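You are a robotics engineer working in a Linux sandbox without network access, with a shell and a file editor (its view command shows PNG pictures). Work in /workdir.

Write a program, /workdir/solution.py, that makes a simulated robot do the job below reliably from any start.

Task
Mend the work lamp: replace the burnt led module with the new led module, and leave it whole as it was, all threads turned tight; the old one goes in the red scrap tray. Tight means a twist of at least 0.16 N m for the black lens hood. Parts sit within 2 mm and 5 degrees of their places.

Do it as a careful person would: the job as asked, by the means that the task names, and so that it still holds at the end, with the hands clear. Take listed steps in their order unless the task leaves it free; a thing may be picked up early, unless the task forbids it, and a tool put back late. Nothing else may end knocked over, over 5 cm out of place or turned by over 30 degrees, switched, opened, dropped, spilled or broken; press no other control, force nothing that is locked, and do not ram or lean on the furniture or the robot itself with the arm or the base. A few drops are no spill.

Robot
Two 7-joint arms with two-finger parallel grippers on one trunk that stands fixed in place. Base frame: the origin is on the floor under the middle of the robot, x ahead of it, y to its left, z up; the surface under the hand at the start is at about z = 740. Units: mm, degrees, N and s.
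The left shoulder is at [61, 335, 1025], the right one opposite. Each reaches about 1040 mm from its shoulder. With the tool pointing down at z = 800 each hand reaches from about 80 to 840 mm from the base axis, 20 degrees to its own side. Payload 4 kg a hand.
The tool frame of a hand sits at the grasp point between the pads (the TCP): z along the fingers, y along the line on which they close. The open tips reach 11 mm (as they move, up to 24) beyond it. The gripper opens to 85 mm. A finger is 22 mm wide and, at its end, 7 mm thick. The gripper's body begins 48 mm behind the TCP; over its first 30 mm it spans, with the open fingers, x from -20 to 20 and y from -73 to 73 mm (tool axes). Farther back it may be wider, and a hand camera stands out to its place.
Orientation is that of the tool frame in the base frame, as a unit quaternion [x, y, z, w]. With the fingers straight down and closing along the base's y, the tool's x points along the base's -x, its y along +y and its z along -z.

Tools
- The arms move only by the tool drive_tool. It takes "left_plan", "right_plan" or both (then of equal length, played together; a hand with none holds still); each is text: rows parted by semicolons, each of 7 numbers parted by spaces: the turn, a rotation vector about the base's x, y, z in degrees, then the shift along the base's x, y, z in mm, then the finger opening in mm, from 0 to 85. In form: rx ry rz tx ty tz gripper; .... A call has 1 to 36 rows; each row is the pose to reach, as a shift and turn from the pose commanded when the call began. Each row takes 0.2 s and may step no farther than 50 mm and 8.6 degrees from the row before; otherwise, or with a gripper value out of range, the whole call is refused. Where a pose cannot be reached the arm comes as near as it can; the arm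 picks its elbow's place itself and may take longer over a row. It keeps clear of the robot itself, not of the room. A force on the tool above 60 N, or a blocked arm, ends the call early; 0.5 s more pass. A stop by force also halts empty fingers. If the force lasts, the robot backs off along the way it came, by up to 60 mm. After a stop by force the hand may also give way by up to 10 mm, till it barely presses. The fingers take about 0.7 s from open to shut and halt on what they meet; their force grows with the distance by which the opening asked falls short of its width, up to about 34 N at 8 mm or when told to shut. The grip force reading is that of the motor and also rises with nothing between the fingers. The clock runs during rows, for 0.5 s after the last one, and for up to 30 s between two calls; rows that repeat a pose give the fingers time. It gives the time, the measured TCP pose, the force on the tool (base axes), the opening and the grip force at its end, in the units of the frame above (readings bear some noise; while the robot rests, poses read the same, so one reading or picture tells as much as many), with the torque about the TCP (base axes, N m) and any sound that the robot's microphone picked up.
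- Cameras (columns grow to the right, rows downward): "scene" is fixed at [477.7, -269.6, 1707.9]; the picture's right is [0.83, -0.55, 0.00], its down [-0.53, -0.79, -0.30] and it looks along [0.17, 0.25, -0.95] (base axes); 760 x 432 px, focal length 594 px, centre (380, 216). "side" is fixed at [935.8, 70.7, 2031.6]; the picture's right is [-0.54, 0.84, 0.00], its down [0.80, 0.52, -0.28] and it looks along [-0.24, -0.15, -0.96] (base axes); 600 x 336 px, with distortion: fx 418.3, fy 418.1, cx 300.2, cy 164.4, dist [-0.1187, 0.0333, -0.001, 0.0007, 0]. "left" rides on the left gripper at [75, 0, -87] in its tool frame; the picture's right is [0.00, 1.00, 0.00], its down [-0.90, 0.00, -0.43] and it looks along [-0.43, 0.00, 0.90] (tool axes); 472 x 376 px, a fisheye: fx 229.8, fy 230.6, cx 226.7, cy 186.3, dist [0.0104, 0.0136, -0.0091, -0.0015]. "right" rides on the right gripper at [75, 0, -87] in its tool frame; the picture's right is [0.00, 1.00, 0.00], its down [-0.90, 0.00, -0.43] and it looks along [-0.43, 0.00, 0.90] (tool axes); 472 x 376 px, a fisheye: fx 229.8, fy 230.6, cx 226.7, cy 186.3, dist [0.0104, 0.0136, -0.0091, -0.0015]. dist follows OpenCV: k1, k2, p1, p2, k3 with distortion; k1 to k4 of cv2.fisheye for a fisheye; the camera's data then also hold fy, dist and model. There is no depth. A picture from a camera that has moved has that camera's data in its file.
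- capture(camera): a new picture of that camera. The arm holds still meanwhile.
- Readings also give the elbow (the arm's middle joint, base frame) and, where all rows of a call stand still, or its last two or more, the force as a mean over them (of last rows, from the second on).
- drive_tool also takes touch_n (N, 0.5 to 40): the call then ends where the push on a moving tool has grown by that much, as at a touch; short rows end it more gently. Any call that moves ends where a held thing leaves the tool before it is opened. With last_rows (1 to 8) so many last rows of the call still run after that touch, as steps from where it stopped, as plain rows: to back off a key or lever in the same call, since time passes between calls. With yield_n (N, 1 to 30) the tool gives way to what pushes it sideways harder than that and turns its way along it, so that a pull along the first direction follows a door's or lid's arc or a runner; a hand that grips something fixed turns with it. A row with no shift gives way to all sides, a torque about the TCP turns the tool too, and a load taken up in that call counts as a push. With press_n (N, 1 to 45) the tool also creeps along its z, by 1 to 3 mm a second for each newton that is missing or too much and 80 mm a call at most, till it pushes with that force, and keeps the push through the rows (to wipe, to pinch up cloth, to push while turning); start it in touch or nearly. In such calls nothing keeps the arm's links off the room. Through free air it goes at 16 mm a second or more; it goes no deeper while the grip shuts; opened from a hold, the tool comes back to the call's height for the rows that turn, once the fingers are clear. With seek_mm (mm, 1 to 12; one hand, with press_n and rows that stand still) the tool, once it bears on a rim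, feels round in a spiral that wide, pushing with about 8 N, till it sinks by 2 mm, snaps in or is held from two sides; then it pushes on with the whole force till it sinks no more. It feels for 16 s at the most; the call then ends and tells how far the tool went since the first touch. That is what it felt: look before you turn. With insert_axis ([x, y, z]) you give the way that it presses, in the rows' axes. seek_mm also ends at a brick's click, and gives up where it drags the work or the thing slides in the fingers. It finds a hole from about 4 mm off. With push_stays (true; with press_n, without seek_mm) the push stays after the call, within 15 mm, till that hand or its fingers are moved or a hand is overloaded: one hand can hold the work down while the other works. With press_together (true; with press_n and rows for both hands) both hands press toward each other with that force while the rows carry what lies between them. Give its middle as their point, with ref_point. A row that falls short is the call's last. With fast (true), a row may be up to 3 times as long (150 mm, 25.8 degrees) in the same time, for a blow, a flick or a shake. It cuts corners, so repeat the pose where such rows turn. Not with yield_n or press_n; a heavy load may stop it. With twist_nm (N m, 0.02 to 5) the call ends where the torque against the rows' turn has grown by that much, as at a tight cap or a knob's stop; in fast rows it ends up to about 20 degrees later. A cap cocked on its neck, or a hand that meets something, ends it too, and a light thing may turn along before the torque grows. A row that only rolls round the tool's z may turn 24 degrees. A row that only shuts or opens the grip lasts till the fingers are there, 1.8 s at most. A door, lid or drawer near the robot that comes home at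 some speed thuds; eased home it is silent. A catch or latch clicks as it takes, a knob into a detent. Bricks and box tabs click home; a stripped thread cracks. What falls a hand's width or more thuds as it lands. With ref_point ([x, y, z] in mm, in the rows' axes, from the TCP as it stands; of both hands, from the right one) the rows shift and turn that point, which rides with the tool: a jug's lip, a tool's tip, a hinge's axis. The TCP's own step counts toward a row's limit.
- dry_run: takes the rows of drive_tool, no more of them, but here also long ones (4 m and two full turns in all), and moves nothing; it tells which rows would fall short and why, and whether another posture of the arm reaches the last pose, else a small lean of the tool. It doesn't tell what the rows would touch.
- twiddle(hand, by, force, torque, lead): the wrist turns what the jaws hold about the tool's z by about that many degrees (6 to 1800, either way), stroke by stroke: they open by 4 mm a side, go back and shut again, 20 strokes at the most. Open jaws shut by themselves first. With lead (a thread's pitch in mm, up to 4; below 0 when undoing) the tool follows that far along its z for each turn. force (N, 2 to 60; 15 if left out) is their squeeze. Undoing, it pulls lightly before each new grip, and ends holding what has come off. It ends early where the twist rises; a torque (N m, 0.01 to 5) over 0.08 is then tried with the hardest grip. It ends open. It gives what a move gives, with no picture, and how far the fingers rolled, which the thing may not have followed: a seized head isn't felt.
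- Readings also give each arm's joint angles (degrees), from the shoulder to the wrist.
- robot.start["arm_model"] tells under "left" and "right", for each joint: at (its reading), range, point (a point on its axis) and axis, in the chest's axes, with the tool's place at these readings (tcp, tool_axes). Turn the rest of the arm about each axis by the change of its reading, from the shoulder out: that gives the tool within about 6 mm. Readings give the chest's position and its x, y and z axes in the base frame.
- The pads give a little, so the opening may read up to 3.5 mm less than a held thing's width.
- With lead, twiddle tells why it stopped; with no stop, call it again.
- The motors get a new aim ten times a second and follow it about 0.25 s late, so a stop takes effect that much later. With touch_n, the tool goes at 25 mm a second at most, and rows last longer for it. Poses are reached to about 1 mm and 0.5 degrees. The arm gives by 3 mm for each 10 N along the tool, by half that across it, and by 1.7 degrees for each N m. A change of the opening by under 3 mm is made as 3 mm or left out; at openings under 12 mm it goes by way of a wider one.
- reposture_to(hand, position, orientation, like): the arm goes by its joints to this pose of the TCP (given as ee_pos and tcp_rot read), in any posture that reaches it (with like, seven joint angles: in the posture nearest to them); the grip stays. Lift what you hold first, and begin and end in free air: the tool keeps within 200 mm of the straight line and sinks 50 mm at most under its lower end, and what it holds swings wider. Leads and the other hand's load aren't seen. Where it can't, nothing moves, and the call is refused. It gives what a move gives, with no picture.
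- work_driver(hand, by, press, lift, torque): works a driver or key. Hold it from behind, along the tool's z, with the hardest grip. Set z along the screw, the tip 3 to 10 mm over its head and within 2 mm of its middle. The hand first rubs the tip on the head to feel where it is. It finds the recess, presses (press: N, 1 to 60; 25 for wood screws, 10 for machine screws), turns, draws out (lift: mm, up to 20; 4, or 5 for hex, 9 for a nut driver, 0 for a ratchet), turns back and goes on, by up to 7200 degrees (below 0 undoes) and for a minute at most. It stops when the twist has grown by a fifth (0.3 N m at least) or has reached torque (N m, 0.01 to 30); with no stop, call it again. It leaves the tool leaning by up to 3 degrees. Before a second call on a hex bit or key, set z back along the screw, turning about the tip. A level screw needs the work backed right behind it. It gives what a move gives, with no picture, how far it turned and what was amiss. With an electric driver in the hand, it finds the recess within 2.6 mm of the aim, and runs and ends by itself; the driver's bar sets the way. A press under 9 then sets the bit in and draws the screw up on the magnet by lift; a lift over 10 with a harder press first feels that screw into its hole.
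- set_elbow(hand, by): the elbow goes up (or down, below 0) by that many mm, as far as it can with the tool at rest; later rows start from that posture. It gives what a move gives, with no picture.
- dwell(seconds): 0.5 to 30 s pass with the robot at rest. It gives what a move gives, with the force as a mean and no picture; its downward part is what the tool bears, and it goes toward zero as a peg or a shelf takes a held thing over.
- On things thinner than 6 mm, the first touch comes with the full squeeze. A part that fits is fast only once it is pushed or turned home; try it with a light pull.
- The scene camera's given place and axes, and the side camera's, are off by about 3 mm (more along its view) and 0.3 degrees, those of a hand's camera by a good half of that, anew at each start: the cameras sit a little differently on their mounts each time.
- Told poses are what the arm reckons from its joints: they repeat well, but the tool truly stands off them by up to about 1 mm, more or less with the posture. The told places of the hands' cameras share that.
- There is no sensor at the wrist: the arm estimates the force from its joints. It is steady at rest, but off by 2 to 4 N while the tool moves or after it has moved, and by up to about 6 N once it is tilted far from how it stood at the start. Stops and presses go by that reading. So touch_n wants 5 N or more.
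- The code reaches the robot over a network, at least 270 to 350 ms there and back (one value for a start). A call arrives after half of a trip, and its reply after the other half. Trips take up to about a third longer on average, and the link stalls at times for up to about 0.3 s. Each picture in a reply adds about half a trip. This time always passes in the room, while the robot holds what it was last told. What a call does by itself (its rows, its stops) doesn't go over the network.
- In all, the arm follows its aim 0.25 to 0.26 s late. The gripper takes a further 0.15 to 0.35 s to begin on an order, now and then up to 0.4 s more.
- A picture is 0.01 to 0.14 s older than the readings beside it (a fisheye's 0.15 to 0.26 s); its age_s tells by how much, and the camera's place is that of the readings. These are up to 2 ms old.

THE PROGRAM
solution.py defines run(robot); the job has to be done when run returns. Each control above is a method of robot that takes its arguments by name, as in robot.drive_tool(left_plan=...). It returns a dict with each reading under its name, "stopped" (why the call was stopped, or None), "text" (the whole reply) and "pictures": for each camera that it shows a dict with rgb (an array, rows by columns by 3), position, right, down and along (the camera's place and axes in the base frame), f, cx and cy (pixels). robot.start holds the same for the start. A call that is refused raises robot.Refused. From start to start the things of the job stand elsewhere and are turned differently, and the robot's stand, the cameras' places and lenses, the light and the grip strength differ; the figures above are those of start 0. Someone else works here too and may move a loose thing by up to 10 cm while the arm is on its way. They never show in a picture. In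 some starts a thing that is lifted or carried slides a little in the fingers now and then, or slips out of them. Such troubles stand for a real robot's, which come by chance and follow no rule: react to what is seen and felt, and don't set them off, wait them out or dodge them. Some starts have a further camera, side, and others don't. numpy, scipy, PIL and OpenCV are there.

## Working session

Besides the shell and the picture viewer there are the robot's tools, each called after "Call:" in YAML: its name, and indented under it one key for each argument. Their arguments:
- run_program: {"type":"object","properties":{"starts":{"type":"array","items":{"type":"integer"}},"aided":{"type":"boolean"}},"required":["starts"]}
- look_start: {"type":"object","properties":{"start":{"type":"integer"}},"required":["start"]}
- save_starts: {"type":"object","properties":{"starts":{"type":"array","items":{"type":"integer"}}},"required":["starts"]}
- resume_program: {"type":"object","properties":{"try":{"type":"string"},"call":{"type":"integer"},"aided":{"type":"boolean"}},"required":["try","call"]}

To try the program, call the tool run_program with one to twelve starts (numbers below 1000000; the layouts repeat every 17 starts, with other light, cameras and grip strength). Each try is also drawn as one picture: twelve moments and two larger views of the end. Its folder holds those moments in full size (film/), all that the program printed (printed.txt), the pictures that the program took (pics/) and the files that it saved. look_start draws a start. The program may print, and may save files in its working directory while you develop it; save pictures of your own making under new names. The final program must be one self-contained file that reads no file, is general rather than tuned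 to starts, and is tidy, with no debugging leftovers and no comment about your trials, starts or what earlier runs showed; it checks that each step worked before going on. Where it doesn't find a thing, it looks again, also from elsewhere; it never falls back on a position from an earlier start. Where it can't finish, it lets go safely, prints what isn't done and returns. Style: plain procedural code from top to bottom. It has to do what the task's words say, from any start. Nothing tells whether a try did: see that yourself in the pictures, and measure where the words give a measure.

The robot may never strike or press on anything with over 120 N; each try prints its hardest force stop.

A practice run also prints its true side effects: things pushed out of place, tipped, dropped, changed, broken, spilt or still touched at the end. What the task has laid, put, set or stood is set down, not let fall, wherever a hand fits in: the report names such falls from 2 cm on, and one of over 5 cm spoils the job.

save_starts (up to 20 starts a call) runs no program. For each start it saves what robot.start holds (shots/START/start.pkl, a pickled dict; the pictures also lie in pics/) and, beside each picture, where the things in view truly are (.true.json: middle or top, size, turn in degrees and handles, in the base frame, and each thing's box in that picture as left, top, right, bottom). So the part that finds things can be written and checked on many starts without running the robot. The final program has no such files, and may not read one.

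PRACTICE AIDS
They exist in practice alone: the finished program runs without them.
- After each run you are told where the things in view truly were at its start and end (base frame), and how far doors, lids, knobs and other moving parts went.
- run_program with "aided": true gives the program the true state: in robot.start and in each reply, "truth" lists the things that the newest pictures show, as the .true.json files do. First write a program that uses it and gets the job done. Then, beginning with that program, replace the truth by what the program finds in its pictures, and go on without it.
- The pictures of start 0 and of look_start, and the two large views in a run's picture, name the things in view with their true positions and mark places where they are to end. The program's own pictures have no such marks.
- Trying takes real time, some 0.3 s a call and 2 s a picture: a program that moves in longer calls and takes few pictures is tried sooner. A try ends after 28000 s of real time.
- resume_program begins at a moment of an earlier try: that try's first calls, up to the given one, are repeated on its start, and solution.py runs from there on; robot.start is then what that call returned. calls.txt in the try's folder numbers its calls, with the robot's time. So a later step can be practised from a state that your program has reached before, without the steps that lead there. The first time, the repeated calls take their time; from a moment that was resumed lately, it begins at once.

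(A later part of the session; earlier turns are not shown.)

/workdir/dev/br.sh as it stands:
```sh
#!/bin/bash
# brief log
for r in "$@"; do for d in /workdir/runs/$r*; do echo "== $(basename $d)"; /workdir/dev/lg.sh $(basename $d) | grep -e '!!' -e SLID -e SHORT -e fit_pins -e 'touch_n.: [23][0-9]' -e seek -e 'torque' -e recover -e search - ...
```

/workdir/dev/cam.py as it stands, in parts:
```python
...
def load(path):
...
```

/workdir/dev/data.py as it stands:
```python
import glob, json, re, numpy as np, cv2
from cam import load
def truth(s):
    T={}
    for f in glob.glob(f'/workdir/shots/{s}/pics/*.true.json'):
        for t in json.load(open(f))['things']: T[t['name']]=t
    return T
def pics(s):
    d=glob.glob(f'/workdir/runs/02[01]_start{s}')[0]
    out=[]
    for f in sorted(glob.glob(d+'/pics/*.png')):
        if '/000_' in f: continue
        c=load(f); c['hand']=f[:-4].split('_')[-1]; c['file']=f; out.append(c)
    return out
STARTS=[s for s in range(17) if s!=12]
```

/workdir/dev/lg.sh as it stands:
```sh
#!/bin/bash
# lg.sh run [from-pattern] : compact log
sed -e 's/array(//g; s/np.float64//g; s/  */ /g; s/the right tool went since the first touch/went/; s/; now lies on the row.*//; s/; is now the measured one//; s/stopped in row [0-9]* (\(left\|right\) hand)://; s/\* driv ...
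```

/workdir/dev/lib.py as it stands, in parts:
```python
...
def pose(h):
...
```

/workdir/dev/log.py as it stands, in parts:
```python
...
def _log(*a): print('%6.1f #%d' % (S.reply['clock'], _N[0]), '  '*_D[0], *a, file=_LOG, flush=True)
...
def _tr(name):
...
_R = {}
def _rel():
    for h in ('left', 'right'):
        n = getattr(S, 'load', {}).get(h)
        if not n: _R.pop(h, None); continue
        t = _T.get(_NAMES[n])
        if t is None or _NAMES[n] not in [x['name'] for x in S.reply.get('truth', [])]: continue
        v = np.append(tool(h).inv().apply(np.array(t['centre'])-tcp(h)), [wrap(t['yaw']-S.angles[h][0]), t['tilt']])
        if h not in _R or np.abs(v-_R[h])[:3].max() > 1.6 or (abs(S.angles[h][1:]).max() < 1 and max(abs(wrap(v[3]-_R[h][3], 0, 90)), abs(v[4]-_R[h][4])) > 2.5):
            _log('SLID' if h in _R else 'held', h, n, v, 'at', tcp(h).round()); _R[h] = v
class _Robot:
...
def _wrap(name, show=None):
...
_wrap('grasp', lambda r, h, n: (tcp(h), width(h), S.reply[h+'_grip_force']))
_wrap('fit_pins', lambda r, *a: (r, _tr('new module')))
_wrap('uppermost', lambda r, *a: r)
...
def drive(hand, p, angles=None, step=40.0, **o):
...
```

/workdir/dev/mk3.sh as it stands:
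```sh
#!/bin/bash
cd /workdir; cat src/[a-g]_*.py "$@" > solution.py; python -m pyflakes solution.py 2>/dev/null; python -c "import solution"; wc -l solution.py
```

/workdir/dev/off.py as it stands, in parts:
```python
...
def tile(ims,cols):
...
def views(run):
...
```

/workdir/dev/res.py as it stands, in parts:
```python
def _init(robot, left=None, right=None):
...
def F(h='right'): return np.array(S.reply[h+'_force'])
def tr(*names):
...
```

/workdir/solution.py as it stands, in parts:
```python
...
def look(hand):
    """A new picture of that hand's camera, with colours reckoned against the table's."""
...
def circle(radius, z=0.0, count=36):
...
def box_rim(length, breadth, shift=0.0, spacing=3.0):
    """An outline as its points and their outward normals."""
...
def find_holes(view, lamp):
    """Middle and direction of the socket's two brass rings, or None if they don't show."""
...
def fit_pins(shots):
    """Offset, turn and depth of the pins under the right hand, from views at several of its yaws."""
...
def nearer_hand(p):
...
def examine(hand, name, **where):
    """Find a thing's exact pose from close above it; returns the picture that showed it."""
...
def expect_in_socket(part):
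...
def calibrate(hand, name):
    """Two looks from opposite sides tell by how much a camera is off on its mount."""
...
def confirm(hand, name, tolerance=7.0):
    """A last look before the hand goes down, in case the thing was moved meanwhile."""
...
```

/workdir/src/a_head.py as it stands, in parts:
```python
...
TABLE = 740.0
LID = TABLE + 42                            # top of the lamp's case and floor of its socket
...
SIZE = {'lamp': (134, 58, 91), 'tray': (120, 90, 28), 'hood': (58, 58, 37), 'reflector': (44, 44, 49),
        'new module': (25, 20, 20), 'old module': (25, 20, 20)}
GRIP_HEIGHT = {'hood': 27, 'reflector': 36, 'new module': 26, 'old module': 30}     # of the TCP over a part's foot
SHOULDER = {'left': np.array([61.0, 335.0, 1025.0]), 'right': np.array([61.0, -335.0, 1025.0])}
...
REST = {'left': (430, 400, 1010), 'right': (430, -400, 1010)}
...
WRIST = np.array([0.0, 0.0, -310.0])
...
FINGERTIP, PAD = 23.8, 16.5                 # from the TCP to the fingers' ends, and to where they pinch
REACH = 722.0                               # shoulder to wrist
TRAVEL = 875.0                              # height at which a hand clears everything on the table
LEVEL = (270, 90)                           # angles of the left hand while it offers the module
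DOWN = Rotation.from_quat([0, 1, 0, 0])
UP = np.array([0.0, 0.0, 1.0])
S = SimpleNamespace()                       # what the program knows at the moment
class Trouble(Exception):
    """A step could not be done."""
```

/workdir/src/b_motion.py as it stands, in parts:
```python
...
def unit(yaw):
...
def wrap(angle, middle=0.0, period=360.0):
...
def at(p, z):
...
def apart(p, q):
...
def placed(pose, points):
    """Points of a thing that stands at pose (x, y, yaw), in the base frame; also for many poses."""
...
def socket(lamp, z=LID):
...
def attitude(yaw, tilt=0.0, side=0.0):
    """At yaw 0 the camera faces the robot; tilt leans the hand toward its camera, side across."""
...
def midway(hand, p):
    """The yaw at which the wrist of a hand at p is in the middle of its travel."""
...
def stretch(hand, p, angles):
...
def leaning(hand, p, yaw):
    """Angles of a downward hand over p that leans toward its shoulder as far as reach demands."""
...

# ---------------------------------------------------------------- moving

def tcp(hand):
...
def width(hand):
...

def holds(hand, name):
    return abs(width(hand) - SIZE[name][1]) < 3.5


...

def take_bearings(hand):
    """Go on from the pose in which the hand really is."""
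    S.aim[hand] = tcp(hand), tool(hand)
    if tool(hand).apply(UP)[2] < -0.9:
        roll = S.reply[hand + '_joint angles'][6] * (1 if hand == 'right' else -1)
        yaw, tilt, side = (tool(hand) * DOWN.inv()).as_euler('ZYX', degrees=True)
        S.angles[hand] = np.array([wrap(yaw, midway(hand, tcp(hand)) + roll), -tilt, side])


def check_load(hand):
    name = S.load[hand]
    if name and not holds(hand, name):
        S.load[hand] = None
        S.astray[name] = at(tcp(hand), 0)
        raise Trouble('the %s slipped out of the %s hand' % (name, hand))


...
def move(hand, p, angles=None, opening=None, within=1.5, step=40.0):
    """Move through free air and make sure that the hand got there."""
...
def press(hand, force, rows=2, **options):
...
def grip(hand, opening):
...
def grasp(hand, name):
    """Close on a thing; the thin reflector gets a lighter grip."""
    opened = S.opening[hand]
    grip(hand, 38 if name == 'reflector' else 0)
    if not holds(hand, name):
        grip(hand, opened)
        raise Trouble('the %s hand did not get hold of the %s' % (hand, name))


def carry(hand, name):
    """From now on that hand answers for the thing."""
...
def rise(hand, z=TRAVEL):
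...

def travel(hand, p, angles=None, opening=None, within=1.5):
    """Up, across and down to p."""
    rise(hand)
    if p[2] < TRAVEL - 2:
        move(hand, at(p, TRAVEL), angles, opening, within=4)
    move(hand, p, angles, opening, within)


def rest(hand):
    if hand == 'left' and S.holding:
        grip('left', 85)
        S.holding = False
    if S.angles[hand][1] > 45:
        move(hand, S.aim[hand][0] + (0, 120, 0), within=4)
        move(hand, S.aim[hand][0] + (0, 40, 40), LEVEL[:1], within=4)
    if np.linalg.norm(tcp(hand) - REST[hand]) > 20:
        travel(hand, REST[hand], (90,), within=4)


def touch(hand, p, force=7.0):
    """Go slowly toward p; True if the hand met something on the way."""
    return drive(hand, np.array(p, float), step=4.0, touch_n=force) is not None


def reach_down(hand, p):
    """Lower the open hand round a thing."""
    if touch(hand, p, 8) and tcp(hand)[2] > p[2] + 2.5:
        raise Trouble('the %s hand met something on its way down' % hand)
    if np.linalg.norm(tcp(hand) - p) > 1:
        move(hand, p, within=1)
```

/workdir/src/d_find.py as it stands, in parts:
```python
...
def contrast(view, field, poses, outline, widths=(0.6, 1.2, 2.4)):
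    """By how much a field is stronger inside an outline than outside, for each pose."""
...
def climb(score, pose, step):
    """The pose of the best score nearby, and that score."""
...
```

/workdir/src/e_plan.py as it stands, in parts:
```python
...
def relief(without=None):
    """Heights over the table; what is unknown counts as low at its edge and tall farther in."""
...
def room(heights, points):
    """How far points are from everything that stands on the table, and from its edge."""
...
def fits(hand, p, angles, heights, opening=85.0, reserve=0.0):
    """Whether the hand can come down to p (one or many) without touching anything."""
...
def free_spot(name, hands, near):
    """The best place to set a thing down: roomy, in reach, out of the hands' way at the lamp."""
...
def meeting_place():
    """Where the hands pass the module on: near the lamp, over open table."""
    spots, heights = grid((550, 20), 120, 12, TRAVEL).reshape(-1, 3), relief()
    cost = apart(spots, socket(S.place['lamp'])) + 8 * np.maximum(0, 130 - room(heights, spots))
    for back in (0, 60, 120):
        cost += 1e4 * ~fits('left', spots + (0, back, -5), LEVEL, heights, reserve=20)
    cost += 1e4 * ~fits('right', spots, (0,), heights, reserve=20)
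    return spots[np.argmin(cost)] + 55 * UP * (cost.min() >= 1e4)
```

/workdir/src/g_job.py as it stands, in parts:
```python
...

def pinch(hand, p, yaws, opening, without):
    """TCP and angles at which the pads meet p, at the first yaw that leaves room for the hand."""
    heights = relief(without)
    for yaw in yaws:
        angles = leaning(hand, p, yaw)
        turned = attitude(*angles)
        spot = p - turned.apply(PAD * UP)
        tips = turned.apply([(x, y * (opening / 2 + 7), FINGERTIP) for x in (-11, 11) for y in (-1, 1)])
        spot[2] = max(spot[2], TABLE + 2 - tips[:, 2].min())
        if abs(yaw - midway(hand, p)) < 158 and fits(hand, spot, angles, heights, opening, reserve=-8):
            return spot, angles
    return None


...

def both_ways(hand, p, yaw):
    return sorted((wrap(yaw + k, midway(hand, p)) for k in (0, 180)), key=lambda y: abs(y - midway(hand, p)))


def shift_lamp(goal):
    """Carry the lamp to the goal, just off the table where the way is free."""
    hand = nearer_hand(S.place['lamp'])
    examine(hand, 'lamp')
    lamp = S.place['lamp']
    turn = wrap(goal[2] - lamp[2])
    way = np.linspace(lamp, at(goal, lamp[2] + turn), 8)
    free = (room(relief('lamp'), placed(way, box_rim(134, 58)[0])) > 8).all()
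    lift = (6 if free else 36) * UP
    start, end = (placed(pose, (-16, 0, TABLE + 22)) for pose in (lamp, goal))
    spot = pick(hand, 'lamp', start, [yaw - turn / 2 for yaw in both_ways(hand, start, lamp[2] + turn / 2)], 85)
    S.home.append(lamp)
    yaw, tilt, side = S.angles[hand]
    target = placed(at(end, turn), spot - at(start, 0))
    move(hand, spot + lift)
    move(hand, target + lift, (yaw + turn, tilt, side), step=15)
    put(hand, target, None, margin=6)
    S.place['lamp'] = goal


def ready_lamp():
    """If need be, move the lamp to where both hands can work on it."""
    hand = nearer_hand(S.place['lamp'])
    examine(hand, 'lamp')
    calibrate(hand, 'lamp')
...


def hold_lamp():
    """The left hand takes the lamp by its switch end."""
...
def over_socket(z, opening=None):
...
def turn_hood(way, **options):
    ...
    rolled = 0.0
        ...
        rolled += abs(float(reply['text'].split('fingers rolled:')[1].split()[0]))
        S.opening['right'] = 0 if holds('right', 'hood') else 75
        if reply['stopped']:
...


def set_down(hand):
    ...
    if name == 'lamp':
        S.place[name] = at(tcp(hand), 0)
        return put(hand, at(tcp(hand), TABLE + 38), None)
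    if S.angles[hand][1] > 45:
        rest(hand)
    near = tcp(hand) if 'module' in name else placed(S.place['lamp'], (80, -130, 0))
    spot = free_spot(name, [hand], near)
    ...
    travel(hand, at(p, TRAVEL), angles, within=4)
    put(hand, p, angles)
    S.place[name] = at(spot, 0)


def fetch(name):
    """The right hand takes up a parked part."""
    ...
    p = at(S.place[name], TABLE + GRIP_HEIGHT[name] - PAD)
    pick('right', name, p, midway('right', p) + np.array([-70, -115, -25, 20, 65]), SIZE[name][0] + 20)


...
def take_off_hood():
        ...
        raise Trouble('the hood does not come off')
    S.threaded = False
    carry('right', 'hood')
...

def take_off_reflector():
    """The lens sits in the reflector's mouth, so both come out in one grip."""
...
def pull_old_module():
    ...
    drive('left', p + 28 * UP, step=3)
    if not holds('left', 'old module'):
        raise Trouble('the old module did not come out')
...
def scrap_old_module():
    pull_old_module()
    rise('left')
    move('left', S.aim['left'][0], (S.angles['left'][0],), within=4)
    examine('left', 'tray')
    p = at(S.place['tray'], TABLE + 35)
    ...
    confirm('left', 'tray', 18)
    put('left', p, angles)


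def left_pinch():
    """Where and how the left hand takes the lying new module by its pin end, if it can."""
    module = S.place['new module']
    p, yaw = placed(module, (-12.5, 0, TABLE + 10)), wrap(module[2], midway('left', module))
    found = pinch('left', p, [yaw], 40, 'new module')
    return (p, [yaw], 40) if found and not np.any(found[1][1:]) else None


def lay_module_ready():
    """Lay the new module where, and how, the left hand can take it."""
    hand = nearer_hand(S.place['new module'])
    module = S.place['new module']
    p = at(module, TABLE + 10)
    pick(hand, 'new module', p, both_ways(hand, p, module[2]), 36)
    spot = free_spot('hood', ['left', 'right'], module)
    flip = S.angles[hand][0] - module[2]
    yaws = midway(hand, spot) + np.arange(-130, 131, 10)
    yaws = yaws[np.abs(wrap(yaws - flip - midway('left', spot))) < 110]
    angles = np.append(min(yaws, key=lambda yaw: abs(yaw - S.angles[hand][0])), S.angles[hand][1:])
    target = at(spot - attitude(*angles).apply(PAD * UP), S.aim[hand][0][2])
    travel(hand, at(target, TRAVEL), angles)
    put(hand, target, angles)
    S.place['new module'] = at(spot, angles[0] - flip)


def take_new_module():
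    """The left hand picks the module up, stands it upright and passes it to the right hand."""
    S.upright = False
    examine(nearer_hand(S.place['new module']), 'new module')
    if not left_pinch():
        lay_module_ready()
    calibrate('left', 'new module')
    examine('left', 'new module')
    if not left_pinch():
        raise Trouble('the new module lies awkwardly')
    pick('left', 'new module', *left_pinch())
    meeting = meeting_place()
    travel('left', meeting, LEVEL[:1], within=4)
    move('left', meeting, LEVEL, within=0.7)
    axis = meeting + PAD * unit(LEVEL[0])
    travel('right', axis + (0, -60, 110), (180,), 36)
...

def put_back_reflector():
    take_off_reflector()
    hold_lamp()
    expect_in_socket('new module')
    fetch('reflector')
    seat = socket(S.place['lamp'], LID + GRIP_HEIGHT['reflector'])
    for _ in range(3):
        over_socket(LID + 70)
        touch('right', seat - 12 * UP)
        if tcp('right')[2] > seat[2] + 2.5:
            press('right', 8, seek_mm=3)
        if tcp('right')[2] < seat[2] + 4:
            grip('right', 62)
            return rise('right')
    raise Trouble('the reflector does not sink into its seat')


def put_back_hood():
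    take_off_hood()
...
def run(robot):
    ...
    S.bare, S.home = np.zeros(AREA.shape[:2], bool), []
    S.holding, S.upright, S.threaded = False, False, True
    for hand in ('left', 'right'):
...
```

```bash
cd /workdir && python - <<'E'
def sub(f, a, b, n=1):
    s=open(f).read(); assert a in s, (f,a); open(f,'w').write(s.replace(a,b,n))
def rep(f,a,b,new):
    s=open(f).read(); i=s.index(a); j=s.index(b,i); open(f,'w').write(s[:i]+new+s[j:])
b='src/b_motion.py'; g='src/g_job.py'; e='src/e_plan.py'
sub('src/a_head.py', "LEVEL = (270, 90)                           # angles of the left hand while it offers the module\n", "")
sub(b, "# ---------------------------------------------------------------- moving", '''def within_reach(hand, p):
    """The nearest point to p at which an upright hand can turn freely."""
    longest = np.sqrt((REACH - 20) ** 2 - (p[2] - WRIST[2] - SHOULDER[hand][2]) ** 2)
    return p + max(0, apart(p, SHOULDER[hand]) - longest) * unit(midway(hand, p))


# ---------------------------------------------------------------- moving''')
rep(b, "def holds", "def take_bearings", '''def holds(hand):
    return width(hand) > S.opening[hand] + 2.5


def call(control, **arguments):
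    S.reply = getattr(S.robot, control)(**arguments)
    S.snapped = S.snapped or 'snap' in S.reply['text']
    return S.reply


''')
sub(b, "if name and not holds(hand, name):", "if name and not holds(hand):")
sub(b, "    if not holds(hand, name):\n        grip(hand, opened)", "    if not holds(hand) or abs(width(hand) - SIZE[name][1]) > 7:\n        grip(hand, opened)")
rep(b, "def travel", "def touch", '''def travel(hand, p, angles=None, opening=None, within=1.5):
    """Up, across and down to p; the hand makes large turns upright."""
    rise(hand)
    top = at(p, max(p[2], TRAVEL))
    if angles is not None and abs(angles[0] - S.angles[hand][0]) > 40:
        for q, (yaw, *lean) in ((S.aim[hand][0], S.angles[hand]), (top, angles)):
            if np.linalg.norm(lean) > 1.5:
                move(hand, within_reach(hand, q), (yaw,), opening, within=4)
    if p[2] < TRAVEL - 2:
        move(hand, top, angles, opening, within=4)
    move(hand, p, angles, opening, within)


def withdraw():
    """Draw the level left hand back from under the right one."""
    yaw, tilt, _ = S.angles['left']
    if tilt > 45:
        move('left', S.aim['left'][0] - 130 * unit(yaw) + 20 * UP, within=4)
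        move('left', within_reach('left', S.aim['left'][0] + 20 * UP), (yaw,), within=4)


def rest(hand):
    if hand == 'left':
        withdraw()
        if S.holding:
            grip('left', 85)
            S.holding = False
    if np.linalg.norm(tcp(hand) - REST[hand]) > 20:
        travel(hand, REST[hand], (90,), within=4)


''')
sub(e, "fits('left', spots + (0, back, -5), LEVEL, heights", "fits('left', spots + (0, back, -5), (270, 90), heights")
rep(g, "def pinch", "def both_ways", '''def pinch(hand, p, choices, opening, without):
    """TCP and angles at which the pads meet p, for the first choice of angles that leaves room."""
    heights = relief(without)
    for angles in choices:
        turned = attitude(*angles)
        spot = p - turned.apply(PAD * UP)
        tips = turned.apply([(x, y * (opening / 2 + 7), FINGERTIP) for x in (-11, 11) for y in (-1, 1)])
        spot[2] = max(spot[2], TABLE + 2 - tips[:, 2].min())
        if abs(angles[0] - midway(hand, p)) < 158 and fits(hand, spot, angles, heights, opening, reserve=-8):
            return spot, angles
    return None


def pick(hand, name, p, choices, opening):
    """Take a thing off the table with the pads at p."""
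    found = pinch(hand, p, choices, opening, name)
    if found is None:
        raise Trouble('there is no room to take the ' + name)
    spot, angles = found
    travel(hand, at(spot, max(spot[2] + 20, TABLE + SIZE[name][2] + 32)), angles, opening)
    confirm(hand, name)
    reach_down(hand, spot)
    grasp(hand, name)
    carry(hand, name)
    return spot


def put(hand, p, angles, pose, margin=14):
    """Lower what the hand carries till it bears, with the TCP at about p, and let go of it at that pose."""
    move(hand, p + margin * UP, angles)
    if not touch(hand, p - margin * UP, 6):
        raise Trouble('nothing takes the %s over' % S.load[hand])
    S.place[S.load[hand]] = pose
    grip(hand, min(85, width(hand) + 17))
    rise(hand)


''')
rep(g, "def shift_lamp", "def ready_lamp", '''def shift_lamp(goal):
    """Carry the lamp to the goal, just off the table where the way is free."""
    hand = nearer_hand((S.place['lamp'] + goal) / 2)
    examine(hand, 'lamp')
    lamp = S.place['lamp']
    turn = wrap(goal[2] - lamp[2])
    way = np.linspace(lamp, at(goal, lamp[2] + turn), 8)
    free = (room(relief('lamp'), placed(way, box_rim(134, 58)[0])) > 8).all()
    lift = (6 if free else 36) * UP
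    start, end = (placed(pose, (-16, 0, TABLE + 22)) for pose in (lamp, goal))
    far, turned = max((start, 0), (end, turn), key=lambda stop: apart(stop[0], SHOULDER[hand]))
    yaws = np.array(both_ways(hand, start, lamp[2] + turn / 2)) - turn / 2
    spot = pick(hand, 'lamp', start, [(yaw, *leaning(hand, far, yaw + turned)[1:]) for yaw in yaws], 85)
    S.home.append(lamp)
    target = placed(at(end, turn), spot - at(start, 0))
    move(hand, spot + lift)
    move(hand, target + lift, S.angles[hand] + (turn, 0, 0), step=15)
    put(hand, target, None, goal, margin=6)


''')
sub(g, "0 if holds('right', 'hood') else 75", "0 if width('right') < 62 else 75")
sub(g, """        S.place[name] = at(tcp(hand), 0)
        return put(hand, at(tcp(hand), TABLE + 38), None)
    if S.angles[hand][1] > 45:
        rest(hand)
""", """        return put(hand, at(tcp(hand), TABLE + 38), None, at(tcp(hand), 0))
    if hand == 'left':
        withdraw()
""")
sub(g, """    put(hand, p, angles)
    S.place[name] = at(spot, 0)
""", """    put(hand, p, angles, at(spot, 0))
""")
sub(g, "    pick('right', name, p, midway('right', p) + np.array([-70, -115, -25, 20, 65]), SIZE[name][0] + 20)",
       "    choices = [leaning('right', p, midway('right', p) + turn) for turn in (-70, -115, -25, 20, 65)]\n    pick('right', name, p, choices, SIZE[name][0] + 20)")
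sub(g, "if not holds('left', 'old module'):", "if not holds('left'):")
sub(g, """    rise('left')
    move('left', S.aim['left'][0], (S.angles['left'][0],), within=4)
    examine('left', 'tray')""", """    examine('left', 'tray')""")
sub(g, "    put('left', p, angles)\n", "    put('left', p, angles, at(p, 0))\n")
rep(g, "def left_pinch", "def put_back_reflector", '''def left_pinch():
    """Where and how the left hand takes the lying new module by its pin end, if it can."""
    module = S.place['new module']
    p = placed(module, (-12.5, 0, TABLE + 10))
    way = p, [(wrap(module[2], midway('left', module)), 0, 0)], 40
    return way if pinch('left', *way, 'new module') else None


def lay_module_ready():
    """Lay the new module where, and how, the left hand can take it."""
    hand = nearer_hand(S.place['new module'])
    module = S.place['new module']
    p = at(module, TABLE + 10)
    pick(hand, 'new module', p, [leaning(hand, p, yaw) for yaw in both_ways(hand, p, module[2])], 36)
    spot = free_spot('hood', ['left', 'right'], module)
    flip = S.angles[hand][0] - module[2]
    yaws = midway(hand, spot) + np.arange(-130, 131, 10)
    yaws = yaws[np.abs(wrap(yaws - flip - midway('left', spot))) < 110]
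    angles = np.append(min(yaws, key=lambda yaw: abs(yaw - S.angles[hand][0])), S.angles[hand][1:])
    target = at(spot - attitude(*angles).apply(PAD * UP), S.aim[hand][0][2])
    travel(hand, at(target, TRAVEL), angles)
    put(hand, target, angles, at(spot, angles[0] - flip))


def take_new_module():
    """The left hand picks the module up, stands it upright and passes it to the right hand."""
    S.upright = False
    examine(nearer_hand(S.place['new module']), 'new module')
    if not left_pinch():
        lay_module_ready()
    calibrate('left', 'new module')
    examine('left', 'new module')
    if not left_pinch():
        raise Trouble('the new module lies awkwardly')
    pick('left', 'new module', *left_pinch())
    meeting = meeting_place()
    travel('left', meeting, (270,), within=4)
    move('left', meeting, (270, 90), within=0.7)
    p = meeting + (0, -PAD, 37)
    # With its pins in line along the pads, the module doesn't tip over when it is pushed.
    pins = fit_pins([(look('left'), at(p, 90), p[2])])
    yaw = 90 if pins is None else wrap(90 + pins[2], 150, 180)
    travel('right', p + (0, -60, 75), (yaw,), 36)
    move('right', p + 28 * UP)
    reach_down('right', p)
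    check_load('left')
    grasp('right', 'new module')
    grip('left', 85)
    carry('right', 'new module')
    S.upright = True


def measure_pins(holes):
    """Over the socket, the left camera watches the pins from below while the right hand turns."""
    p = at(holes, LID + 152)
    travel('right', p, (180,))
    yaw = next(yaw for yaw in range(270, 360, 5) if stretch('left', p - 37 * UP, (yaw, 90)) < REACH - 50)
    spot = p - 37 * UP - PAD * unit(yaw)
    travel('left', spot - 130 * unit(yaw) + 20 * UP, (yaw, 90), 85, within=4)
    move('left', spot)
    shots = []
    for yaw in (292, 225, 157, 90):
        move('right', p, (yaw,), within=0.7)
        shots.append((look('left'), at(tcp('right'), yaw), tcp('right')[2]))
    rest('left')
    return fit_pins(shots)


def push_down(force):
    """Push till the force is reached; the arm flexes outward, so the push leans toward the shoulder."""
    p = tcp('right')
    drive('right', p + 40 * (0.2 * unit(midway('right', p)) - UP), step=2, touch_n=force)


def push_pins_in(holes, pins, force):
    """Try where the holes were seen, then close around, till the module snaps in."""
    yaw = wrap(holes[2] - pins[2], midway('right', holes) - 55, 180)
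    p = holes - placed((0, 0, yaw), at(pins, 0))
    S.snapped = False
    move('right', at(p, LID + 60), (yaw,))
    for offset in (np.zeros(3), *circle(1.1, count=4)):
        move('right', at(p + offset, LID + 49), within=0.5)
        touch('right', at(p + offset, LID + 25), 5)
        landed = tcp('right')[2]
        push_down(force)
        if S.snapped:
            return True
        if tcp('right')[2] < landed - 3:
            raise Trouble('the new module tips in the fingers')
        rise('right', LID + 49)
    return False


def plug_in_new_module():
    ready_lamp()
    take_new_module()
    for force in (22, 30, 38):
        holes = find_holes(expect_in_socket(None), S.place['lamp'])
        pins = None if holes is None else measure_pins(holes)
        if pins is not None and push_pins_in(holes, pins, force):
            break
    else:
        raise Trouble('the pins do not enter the socket')
    grip('right', 30)
    rise('right', LID + 60)
    grip('right', 0)
    move('right', at(holes, LID + 50))
    push_down(force)
    seated = tcp('right')[2] < LID + 44.5
    rise('right')
    grip('right', 85)
    if not seated:
        raise Trouble('the new module does not sit flat')


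''')
rep(g, "def put_back_reflector", "def put_back_hood", '''def put_back_reflector():
    take_off_reflector()
    hold_lamp()
    expect_in_socket('new module')
    fetch('reflector')
    seat = socket(S.place['lamp'], LID + GRIP_HEIGHT['reflector'])
    over_socket(LID + 70)
    touch('right', seat - 12 * UP, 5)
    if tcp('right')[2] > seat[2] + 4:
        press('right', 8, seek_mm=4)
    if tcp('right')[2] > seat[2] + 4:
        raise Trouble('the reflector does not sink into its seat')
    grip('right', 62)
    expect_in_socket('reflector')


''')
sub(g, "S.holding, S.upright, S.threaded = False, False, True", "S.holding, S.upright, S.snapped, S.threaded = False, False, False, True")
sub('dev/res.py', "S.threaded = False", "S.threaded = S.snapped = False")
sub('dev/log.py', "_wrap('fit_pins', lambda r, *a: (r, _tr('new module')))", "_wrap('fit_pins', lambda r, s: (len(s), r, 'true', wrap(_tr('new module')[1]-s[-1][1][2], 0, 90), _tr('new module')[2]))")
sub('dev/log.py', "_log('SLID' if h in _R else 'held'", "_log('SLID' if h in _R and (n != 'old module' and h == 'right' or np.abs(v-_R[h])[:3].max() > 2.5) else 'held'")
E
dev/mk3.sh dev/log.py; grep -n "holds(" solution.py
```

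```text
1283 solution.py
129:def holds(hand):
150:    if name and not holds(hand):
220:    if not holds(hand) or abs(width(hand) - SIZE[name][1]) > 7:
1015:    if not holds('left'):
```

```bash
cd /workdir && python - <<'E'
def sub(f, a, b, n=1):
    s=open(f).read(); assert a in s, (f,a); open(f,'w').write(s.replace(a,b,n))
sub('src/b_motion.py', "within_reach('left', S.aim['left'][0] + 20 * UP), (yaw,)", "within_reach('left', S.aim['left'][0] - 40 * unit(yaw) + 20 * UP), (yaw,)")
sub('src/g_job.py', """    travel('left', spot - 130 * unit(yaw) + 20 * UP, (yaw, 90), 85, within=4)
""", """    travel('left', within_reach('left', spot - 170 * unit(yaw) + 40 * UP), (yaw,), 85, within=4)
    move('left', spot - 130 * unit(yaw) + 20 * UP, (yaw, 90), within=4)
""")
E
dev/mk3.sh dev/log.py
```

```text
1284 solution.py
```

Call:
run_program:
  starts: [0,4,5,7]
  aided: true

```text
start 0: the program ran to its end; ended at 693 s after 346 calls; force stops 0; side effects: none; picture: runs/034_start0/film.png
truly, at the start (base frame, mm): yellow lamp body middle [729.0, -153.0, 765.0], turned -62.0 degrees; reflector middle [745.0, -183.0, 797.0], turned -62.0 degrees; lens middle [745.0, -183.0, 818.0], turned -62.0 degrees; new led module middle [588.0, -144.0, 750.0], turned -157.0 degrees; black lens hood middle [745.0, -183.0, 801.0], turned -62.0 degrees; burnt led module middle [745.0, -183.0, 788.0], turned -62.0 degrees; scrap tray top [598.0, 127.0, 744.0], turned -103.0 degrees; red scrap tray middle [598.0, 127.0, 754.0], turned -103.0 degrees
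truly, at the end (base frame, mm): yellow lamp body middle [707.0, -128.0, 765.0], turned -82.0 degrees; reflector middle [546.0, -370.0, 755.0], turned -81.0 degrees; lens middle [546.0, -370.0, 776.0], turned -81.0 degrees; new led module middle [583.0, -126.0, 750.0], turned 112.0 degrees; black lens hood middle [544.0, -248.0, 758.0], turned -21.0 degrees; burnt led module middle [607.0, 128.0, 754.0], turned -80.0 degrees; scrap tray top [598.0, 127.0, 744.0], turned -103.0 degrees; red scrap tray middle [598.0, 127.0, 754.0], turned -103.0 degrees
Trouble: the new module slipped out of the right hand.
Trouble: the new module tips in the fingers.
Trouble: the new module does not show clearly.
Trouble: the new module does not show clearly.
Stopped: too many attempts.
Not done: plug in new module, put back reflector, put back hood, put back lamp.

start 4: the program ran to its end; ended at 533 s after 210 calls; force stops 0; side effects: hl body is still touched; picture: runs/034_start4/film.png
truly, at the start (base frame, mm): yellow lamp body middle [604.0, -98.0, 765.0], turned -74.0 degrees; reflector middle [613.0, -130.0, 797.0], turned -74.0 degrees; lens middle [613.0, -130.0, 818.0], turned -74.0 degrees; new led module middle [686.0, 50.0, 750.0], turned -156.0 degrees; black lens hood middle [613.0, -130.0, 801.0], turned -74.0 degrees; burnt led module middle [613.0, -130.0, 788.0], turned -74.0 degrees; scrap tray top [670.0, 302.0, 744.0], turned -119.0 degrees; red scrap tray middle [670.0, 302.0, 754.0], turned -119.0 degrees
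truly, at the end (base frame, mm): yellow lamp body middle [612.0, -78.0, 765.0], turned -69.0 degrees; reflector middle [624.0, -110.0, 797.0], turned -69.0 degrees; lens middle [624.0, -110.0, 819.0], turned -72.0 degrees; new led module middle [686.0, 50.0, 750.0], turned -156.0 degrees; black lens hood middle [625.0, -110.0, 805.0], turned 9.0 degrees; burnt led module middle [625.0, -110.0, 788.0], turned -69.0 degrees; scrap tray top [670.0, 302.0, 744.0], turned -119.0 degrees; work lamp leaflet middle [893.0, -204.0, 873.0], turned -92.0 degrees; red scrap tray middle [670.0, 302.0, 754.0], turned -119.0 degrees
Trouble: the hood does not come off.
Trouble: the hood does not come off.
Trouble: the hood does not come off.
Trouble: the hood does not come off.
Stopped: too many attempts.
Not done: take off hood, take off reflector, scrap old module, plug in new module, put back reflector, put back hood, put back lamp.

start 5: the program ran to its end; ended at 843 s after 356 calls; force stops 0; side effects: none; picture: runs/034_start5/film.png
truly, at the start (base frame, mm): yellow lamp body middle [652.0, 99.0, 765.0], turned -118.0 degrees; reflector middle [636.0, 69.0, 797.0], turned -118.0 degrees; lens middle [636.0, 69.0, 818.0], turned -118.0 degrees; new led module middle [555.0, -129.0, 750.0], turned 168.0 degrees; black lens hood middle [636.0, 69.0, 801.0], turned -118.0 degrees; burnt led module middle [636.0, 69.0, 788.0], turned -118.0 degrees; scrap tray top [596.0, 261.0, 744.0], turned -93.0 degrees; red scrap tray middle [596.0, 261.0, 754.0], turned -93.0 degrees
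truly, at the end (base frame, mm): yellow lamp body middle [652.0, 99.0, 765.0], turned -118.0 degrees; reflector middle [637.0, 68.0, 797.0], turned -134.0 degrees; lens middle [637.0, 68.0, 818.0], turned -133.0 degrees; new led module middle [637.0, 69.0, 788.0], turned -118.0 degrees; black lens hood middle [636.0, 69.0, 801.0], turned -62.0 degrees; burnt led module middle [609.0, 259.0, 754.0], turned 116.0 degrees; scrap tray top [596.0, 261.0, 744.0], turned -93.0 degrees; red scrap tray middle [596.0, 261.0, 754.0], turned -93.0 degrees
The lamp is mended.

start 7: the program ran to its end; ended at 318 s after 133 calls; force stops 0; side effects: none; picture: runs/034_start7/film.png
truly, at the start (base frame, mm): yellow lamp body middle [459.0, -69.0, 765.0], turned -85.0 degrees; reflector middle [462.0, -102.0, 797.0], turned -85.0 degrees; lens middle [462.0, -102.0, 818.0], turned -85.0 degrees; new led module middle [659.0, -335.0, 750.0], turned -30.0 degrees; black lens hood middle [462.0, -102.0, 801.0], turned -85.0 degrees; burnt led module middle [462.0, -102.0, 788.0], turned -85.0 degrees; scrap tray top [692.0, 63.0, 744.0], turned -28.0 degrees; red scrap tray middle [692.0, 63.0, 754.0], turned -28.0 degrees; work lamp leaflet middle [844.0, -293.0, 873.0], turned -96.0 degrees
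truly, at the end (base frame, mm): yellow lamp body middle [461.0, -67.0, 765.0], turned -84.0 degrees; reflector middle [465.0, -101.0, 797.0], turned -84.0 degrees; lens middle [465.0, -101.0, 818.0], turned -84.0 degrees; new led module middle [659.0, -335.0, 750.0], turned -30.0 degrees; black lens hood middle [422.0, -285.0, 758.0], turned 19.0 degrees; burnt led module middle [465.0, -101.0, 788.0], turned -84.0 degrees; scrap tray top [692.0, 63.0, 744.0], turned -28.0 degrees; red scrap tray middle [692.0, 63.0, 754.0], turned -28.0 degrees
Trouble: the socket does not show clearly.
Trouble: the socket does not show clearly.
Trouble: the socket does not show clearly.
Trouble: the socket does not show clearly.
Stopped: too many attempts.
Not done: take off reflector, scrap old module, plug in new module, put back reflector, put back hood, put back lamp.
```

```bash
cd /workdir; W=130 dev/br.sh 034
```

```text
== 034_start0
 364.5 #154 SLID right new module [ 2.2 0.1 16.4 85.3 90. ] at [ 556. -129. 874.]
 368.1 #156 SLID right new module [ 1.6 0.1 15.7 91.3 90. ] at [ 556. -128. 766.]
 418.4 #185 fit_pins . -> (1, [ 4.6, 10. , 168. ]), 'true', (-11), 1)
 445.6 #197 SLID right new module [ -8. -11.2 153.2 -86.8 90. ] at [ 572. -134. 903.]
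 445.6 #197 {} right [ 572.4 -133.5 903.1] F [-1.5, 0.9, -0.7] w 0.0 ['thud', ' the held thing left the tool']
 445.6 #197 !! TROUBLE the new module slipped out of the right hand
 449.8 #199 recover new module
 520.3 #243 fit_pins . -> (1, None, 'true', (1), 1)
 594.3 #277 fit_pins . -> (4, [-0.6, -0.2, 89.2]), 'true', (1), 1)
 604.5 #281 {'touch_n': 22} right [ 712.7 -163.3 820.4] F [0.5, 0.8, 0.5] w 20.1 [" TOUCH
 609.8 #285 SLID right new module [ -0.4 -0.1 26. -88.8 5. ] at [ 713. -163. 820.]
 613.4 #286 SLID right new module [ -1.6 -0.6 22.4 -88.8 27. ] at [ 718. -162. 816.]
 613.4 #286 {'touch_n': 22} right [ 718. -162.4 816.4] F [1.1, 0.1, 0.3] w 20.1 [" TOUCH
 613.4 #286 !! TROUBLE the new module tips in the fingers
 659.3 #319 !! TROUBLE the new module does not show clearly
 692.8 #346 !! TROUBLE the new module does not show clearly
 692.8 #346 END {'lamp': ([707, -128, 765], -82, 0), 'tray': ([598, 127, 754], -103, 0), 'hood': ([544, -248, 758], -21, 0), 'refl
== 034_start4
 79.3 #43 SLID right lamp [-22.7 -1.4 22. -5.4 0. ] at [608. -56. 787.]
 90.0 #53 SLID right lamp [-23.1 -0.6 18.6 -4.6 1. ] at [608. -54. 785.]
 265.3 #86 !! TROUBLE the hood does not come off
 379.9 #140 !! TROUBLE the hood does not come off
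 454.7 #178 !! TROUBLE the hood does not come off
 533.3 #210 !! TROUBLE the hood does not come off
 533.3 #210 END {'lamp': ([612, -78, 765], -69, 0), 'tray': ([670, 302, 754], -119, 0), 'hood': ([625, -110, 805], 9, 0), 'reflect
== 034_start5
 411.7 #174 fit_pins . -> (1, [-2.6, -5.1, -3.4]), 'true', (-1), 2)
 473.9 #202 SLID right new module [-1.9 -0.7 26.5 2. 2. ] at [622. 33. 934.]
 480.4 #206 SLID right new module [-2. 1. 26.9 2. 2. ] at [622. 33. 934.]
 497.7 #215 fit_pins . -> (4, [1.9, 0.5, 4.4]), 'true', (3), 2)
 506.5 #218 SLID right new module [-1.5 -1. 26.5 2.4 2. ] at [622. 35. 830.]
 515.5 #224 {'touch_n': 22} right [621.3 34.6 820.8] F [-2.4, 0.1, 3.4] w 20.0 [" TOUCH
 522.6 #228 {'touch_n': 22} right [622.5 35.1 821. ] F [-4.5, 0.7, 1.7] w 20.0 [" TOUCH
 533.9 #236 {'touch_n': 22} right [622.1 35.2 820.8] F [-1.6, -0.1, 3] w 20.0 [" TOUCH
 545.1 #244 {'touch_n': 22} right [621.9 34.4 820.7] F [-1.9, 1.3, 2] w 20.0 [" TOUCH
 556.7 #252 {'touch_n': 22} right [621. 33.8 814.6] F [-2.3, -0.2, -1.4] w 20.0 ['snap', " TOUCH
 566.8 #258 {'touch_n': 22} right [620.6 32.8 824.1] F [-0.1, 1.3, 2.7] w 0.0 [" TOUCH
 687.1 #327 {'press_n': 8, 'seek_mm': 3} right [621.5 33.5 813.2] F [0.8, 2.2, 0.7] w 58.1 ['went: [0.1, 3.1, -3.5]', ' sank']
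 751.5 #328 * twiddle  [621. 34.2 809.9] F [-1.5, 0.2, 0.2] w 71.6 ['fingers rolled: 820.0']
 792.0 #329 * twiddle  [620.7 34.6 810. ] F [-1.6, 1, 1.2] w 72.4 ['fingers rolled: 245.0', 'stopped: TORQUE']
 842.7 #356 END {'lamp': ([652, 99, 765], -118, 0), 'tray': ([596, 261, 754], -93, 0), 'hood': ([636, 69, 801], -62, 0), 'reflecto
== 034_start7
 222.9 #67 !! TROUBLE the socket does not show clearly
 260.0 #91 !! TROUBLE the socket does not show clearly
 288.1 #112 !! TROUBLE the socket does not show clearly
 317.3 #133 !! TROUBLE the socket does not show clearly
 317.3 #133 END {'lamp': ([461, -67, 765], -84, 0), 'tray': ([692, 63, 754], -28, 0), 'hood': ([422, -285, 758], 19, 0), 'reflecto
```

```bash
cd /workdir; dev/lg.sh 034_start4 | grep -e twiddle -e 'grasp right hood' | cut -c1-14,75-230 | head -8; dev/lg.sh 034_start5 | grep -e find_holes -e 'calibrate right' | uniq -f2 | tail -2; dev/lg.sh 034_start0 'tips in' | head -12 | cut -c1-140
cd dev; cat > q1.py <<'E'
from off import *
im=lambda v: cv2.cvtColor(np.asarray(v.picture['rgb'],np.uint8),cv2.COLOR_RGB2BGR)
V=views('034_start7'); ks=[k for k in V if 56<k<68]; print(ks); a=im(V[ks[-1]]); v=V[ks[0]]; a0=im(v)
lamp=np.array([461,-67,-84.])
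print([[round(x,2) for x in (*r[0][:2],r[1])] for r in [climb(lambda poses: -contrast(v, v.rgb[..., 0], poses, (circle(*ring), circle(1.0)), (0.6, 1.2)),socket(lamp, 0), (1, 1, 0)) for ring in ((29, LID + 33),(25.4,LID+8))]])
V=views('034_start0'); print([k for k in V if k>180])
z=lambda v: cv2.resize(im(v)[130:280,140:328],(472,376),interpolation=cv2.INTER_CUBIC)
ks=[k for k in V if k>300]
cv2.imwrite('m.png',tile([a0,z(V[185]),z(V[243]),im(V[ks[0]]),im(V[ks[1]]),im(V[ks[2]])],3))
E
python q1.py
```

```text
 144.2 #84 gra
 207.9 #85 * t} right [ 620.4 -109.8 813.8] F [-0.8, 0.9, 1.5] w 71.6 ['fingers rolled: -800.0']
 265.3 #86 * t} right [ 620.6 -110.5 821.5] F [0.1, 0.4, 1.1] w 71.6 ['fingers rolled: -371.0', 'stopped: it turns too hard, or the strokes slip, at about 0.95 N m']
 358.3 #139 gr
 379.9 #140 * 2} right [ 624.7 -109.7 810.2] F [-1.4, 0.8, 1.2] w 71.6 ['fingers rolled: -41.0', 'stopped: it turns too hard, or the strokes slip, at about 1.13 N m']
 442.6 #177 gr
 454.7 #178 * 2} right [ 622.3 -109. 809.3] F [0.8, -1, 0] w 71.6 ['fingers rolled: -7.0', 'stopped: it turns too hard, or the strokes slip, at about 1.30 N m']
 511.3 #209 gr
 442.3 #186 find_holes . [ 633.5 65. -110. ] -> ([ 621.9, 33.2, -110. ]), [621.8, 33.1, 782. ]))
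 573.9 #263 calibrate right lamp -> [0.8 0.8 0. ]
 613.4 #286 !! TROUBLE the new module tips in the fingers
 613.4 #286 get_clear
 613.4 #286 set_down right
 621.9 #290 {'touch_n': 6} right [ 566.2 -133.6 763. ] F [0, -0.6, 2.7] w 20.1 [" TOUCH
 631.7 #294 plug_in_new_module
 636.6 #297 examine right lamp -> ([ 707.5, -130.6, -82.1]), 'true', ([707, -128, 765], -82, 0))
 636.6 #297 calibrate right lamp -> [1.2 0.9 0. ]
 636.6 #297 calibrate right lamp -> [1.2 0.9 0. ]
 640.5 #301 examine_socket right -> ([ 711.3, -163.3, 0. ]), 'true', [ 711.7, -161.7, 0. ]))
 640.5 #301 take_new_module
 659.3 #319 !! TROUBLE the new module does not show clearly
 659.3 #319 get_clear
[59, 63, 67]
[[np.float64(464.21), np.float64(-102.38), 0.1], [np.float64(464.37), np.float64(-99.5), 0.24]]
[185, 201, 204, 208, 212, 216, 220, 223, 226, 231, 235, 243, 255, 263, 268, 270, 273, 297, 301, 305, 308, 311, 315, 319, 324, 328, 332, 335, 338, 342, 346]
```

View /workdir/dev/m.png

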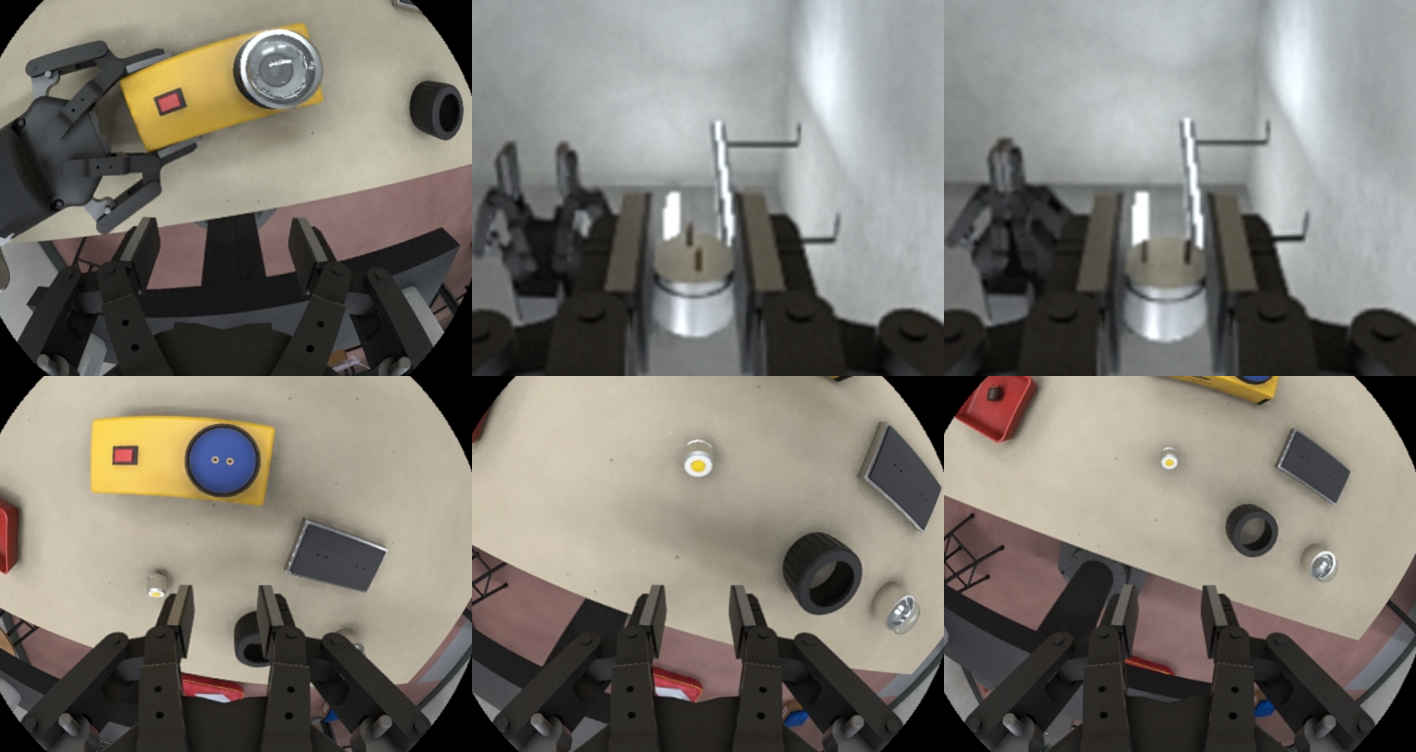

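```bash
cd /workdir && dev/lg.sh 034_start5 push_pins | grep touch_n | head -11 | cut -c1-90; dev/lg.sh 034_start0 push_pins | grep -e touch_n | head -4 | cut -c1-90;  dev/lg.sh 034_start0 | grep find_holes | cut -c1-150; cat > dev/r1.py <<'E'
def run(robot):
    _init(robot); S.angles['right'][:] = (245.6, 0, 0); print(tcp('right'), tr('new module', 'lamp'))
    c = np.array([621.6, 34.5, 0]); out = []
    for j, v in enumerate(np.arange(-1.8, 1.9, 0.6)):
        row = []
        for u in np.arange(-1.8, 1.9, 0.6):
            q = c + (u, v, 0)
            drive('right', at(q, 836)); drive('right', at(q, 814), step=4); t = tcp('right')
            row.append('%4.1f %4.1f %4.1f' % (t[0]-q[0], t[1]-q[1], t[2]-820)); out.append(t)
        print('%4.1f' % v, ' |'.join(row))
    np.save('pecks.npy', out); print(F(), S.snapped, tr('new module', 'lamp'))
E
dev/mk3.sh dev/log.py dev/res.py dev/r1.py
```

```text
 512.4 #223 {'touch_n': 5} right [621.2 35.8 820.8] F [-2.7, 2, 3] w 20.0 [" TOUCH
 515.5 #224 {'touch_n': 22} right [621.3 34.6 820.8] F [-2.4, 0.1, 3.4] w 20.0 [" TOUCH
 519.5 #227 {'touch_n': 5} right [624.4 35.3 820.6] F [-2.8, 0.9, 1.5] w 20.0 [" TOUCH
 522.6 #228 {'touch_n': 22} right [622.5 35.1 821. ] F [-4.5, 0.7, 1.7] w 20.0 [" TOUCH
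 530.9 #235 {'touch_n': 5} right [622.7 35.9 820.3] F [-1.8, 1.3, 3.2] w 20.0 [" TOUCH
 533.9 #236 {'touch_n': 22} right [622.1 35.2 820.8] F [-1.6, -0.1, 3] w 20.0 [" TOUCH
 542.0 #243 {'touch_n': 5} right [622.4 35.4 820.6] F [-1.2, 2.2, 1.3] w 20.0 [" TOUCH
 545.1 #244 {'touch_n': 22} right [621.9 34.4 820.7] F [-1.9, 1.3, 2] w 20.0 [" TOUCH
 553.3 #251 {'touch_n': 5} right [621.7 34.5 819.4] F [-0.7, 2.9, 0.9] w 20.0 [" TOUCH
 556.7 #252 {'touch_n': 22} right [621. 33.8 814.6] F [-2.3, -0.2, -1.4] w 20.0 ['heard: s
 566.8 #258 {'touch_n': 22} right [620.6 32.8 824.1] F [-0.1, 1.3, 2.7] w 0.0 [" TOUCH
 601.4 #280 {'touch_n': 5} right [ 712.2 -163.4 820.5] F [-1.4, 0.3, 0.4] w 20.1 [" TOUCH
 604.5 #281 {'touch_n': 22} right [ 712.7 -163.3 820.4] F [0.5, 0.8, 0.5] w 20.1 [" TOUCH
 609.8 #285 {'touch_n': 5} right [ 713.4 -163. 820. ] F [-1.5, 0.4, 0.6] w 20.1 [" TOUCH
 613.4 #286 {'touch_n': 22} right [ 718. -162.4 816.4] F [1.1, 0.1, 0.3] w 20.1 [" TOUCH
 548.7 #255 find_holes . [ 707. -130.1 -81.9] -> ([ 712.8, -163. , -81.9]), [ 711.8, -163.8, 782. ]))
1309 solution.py
```

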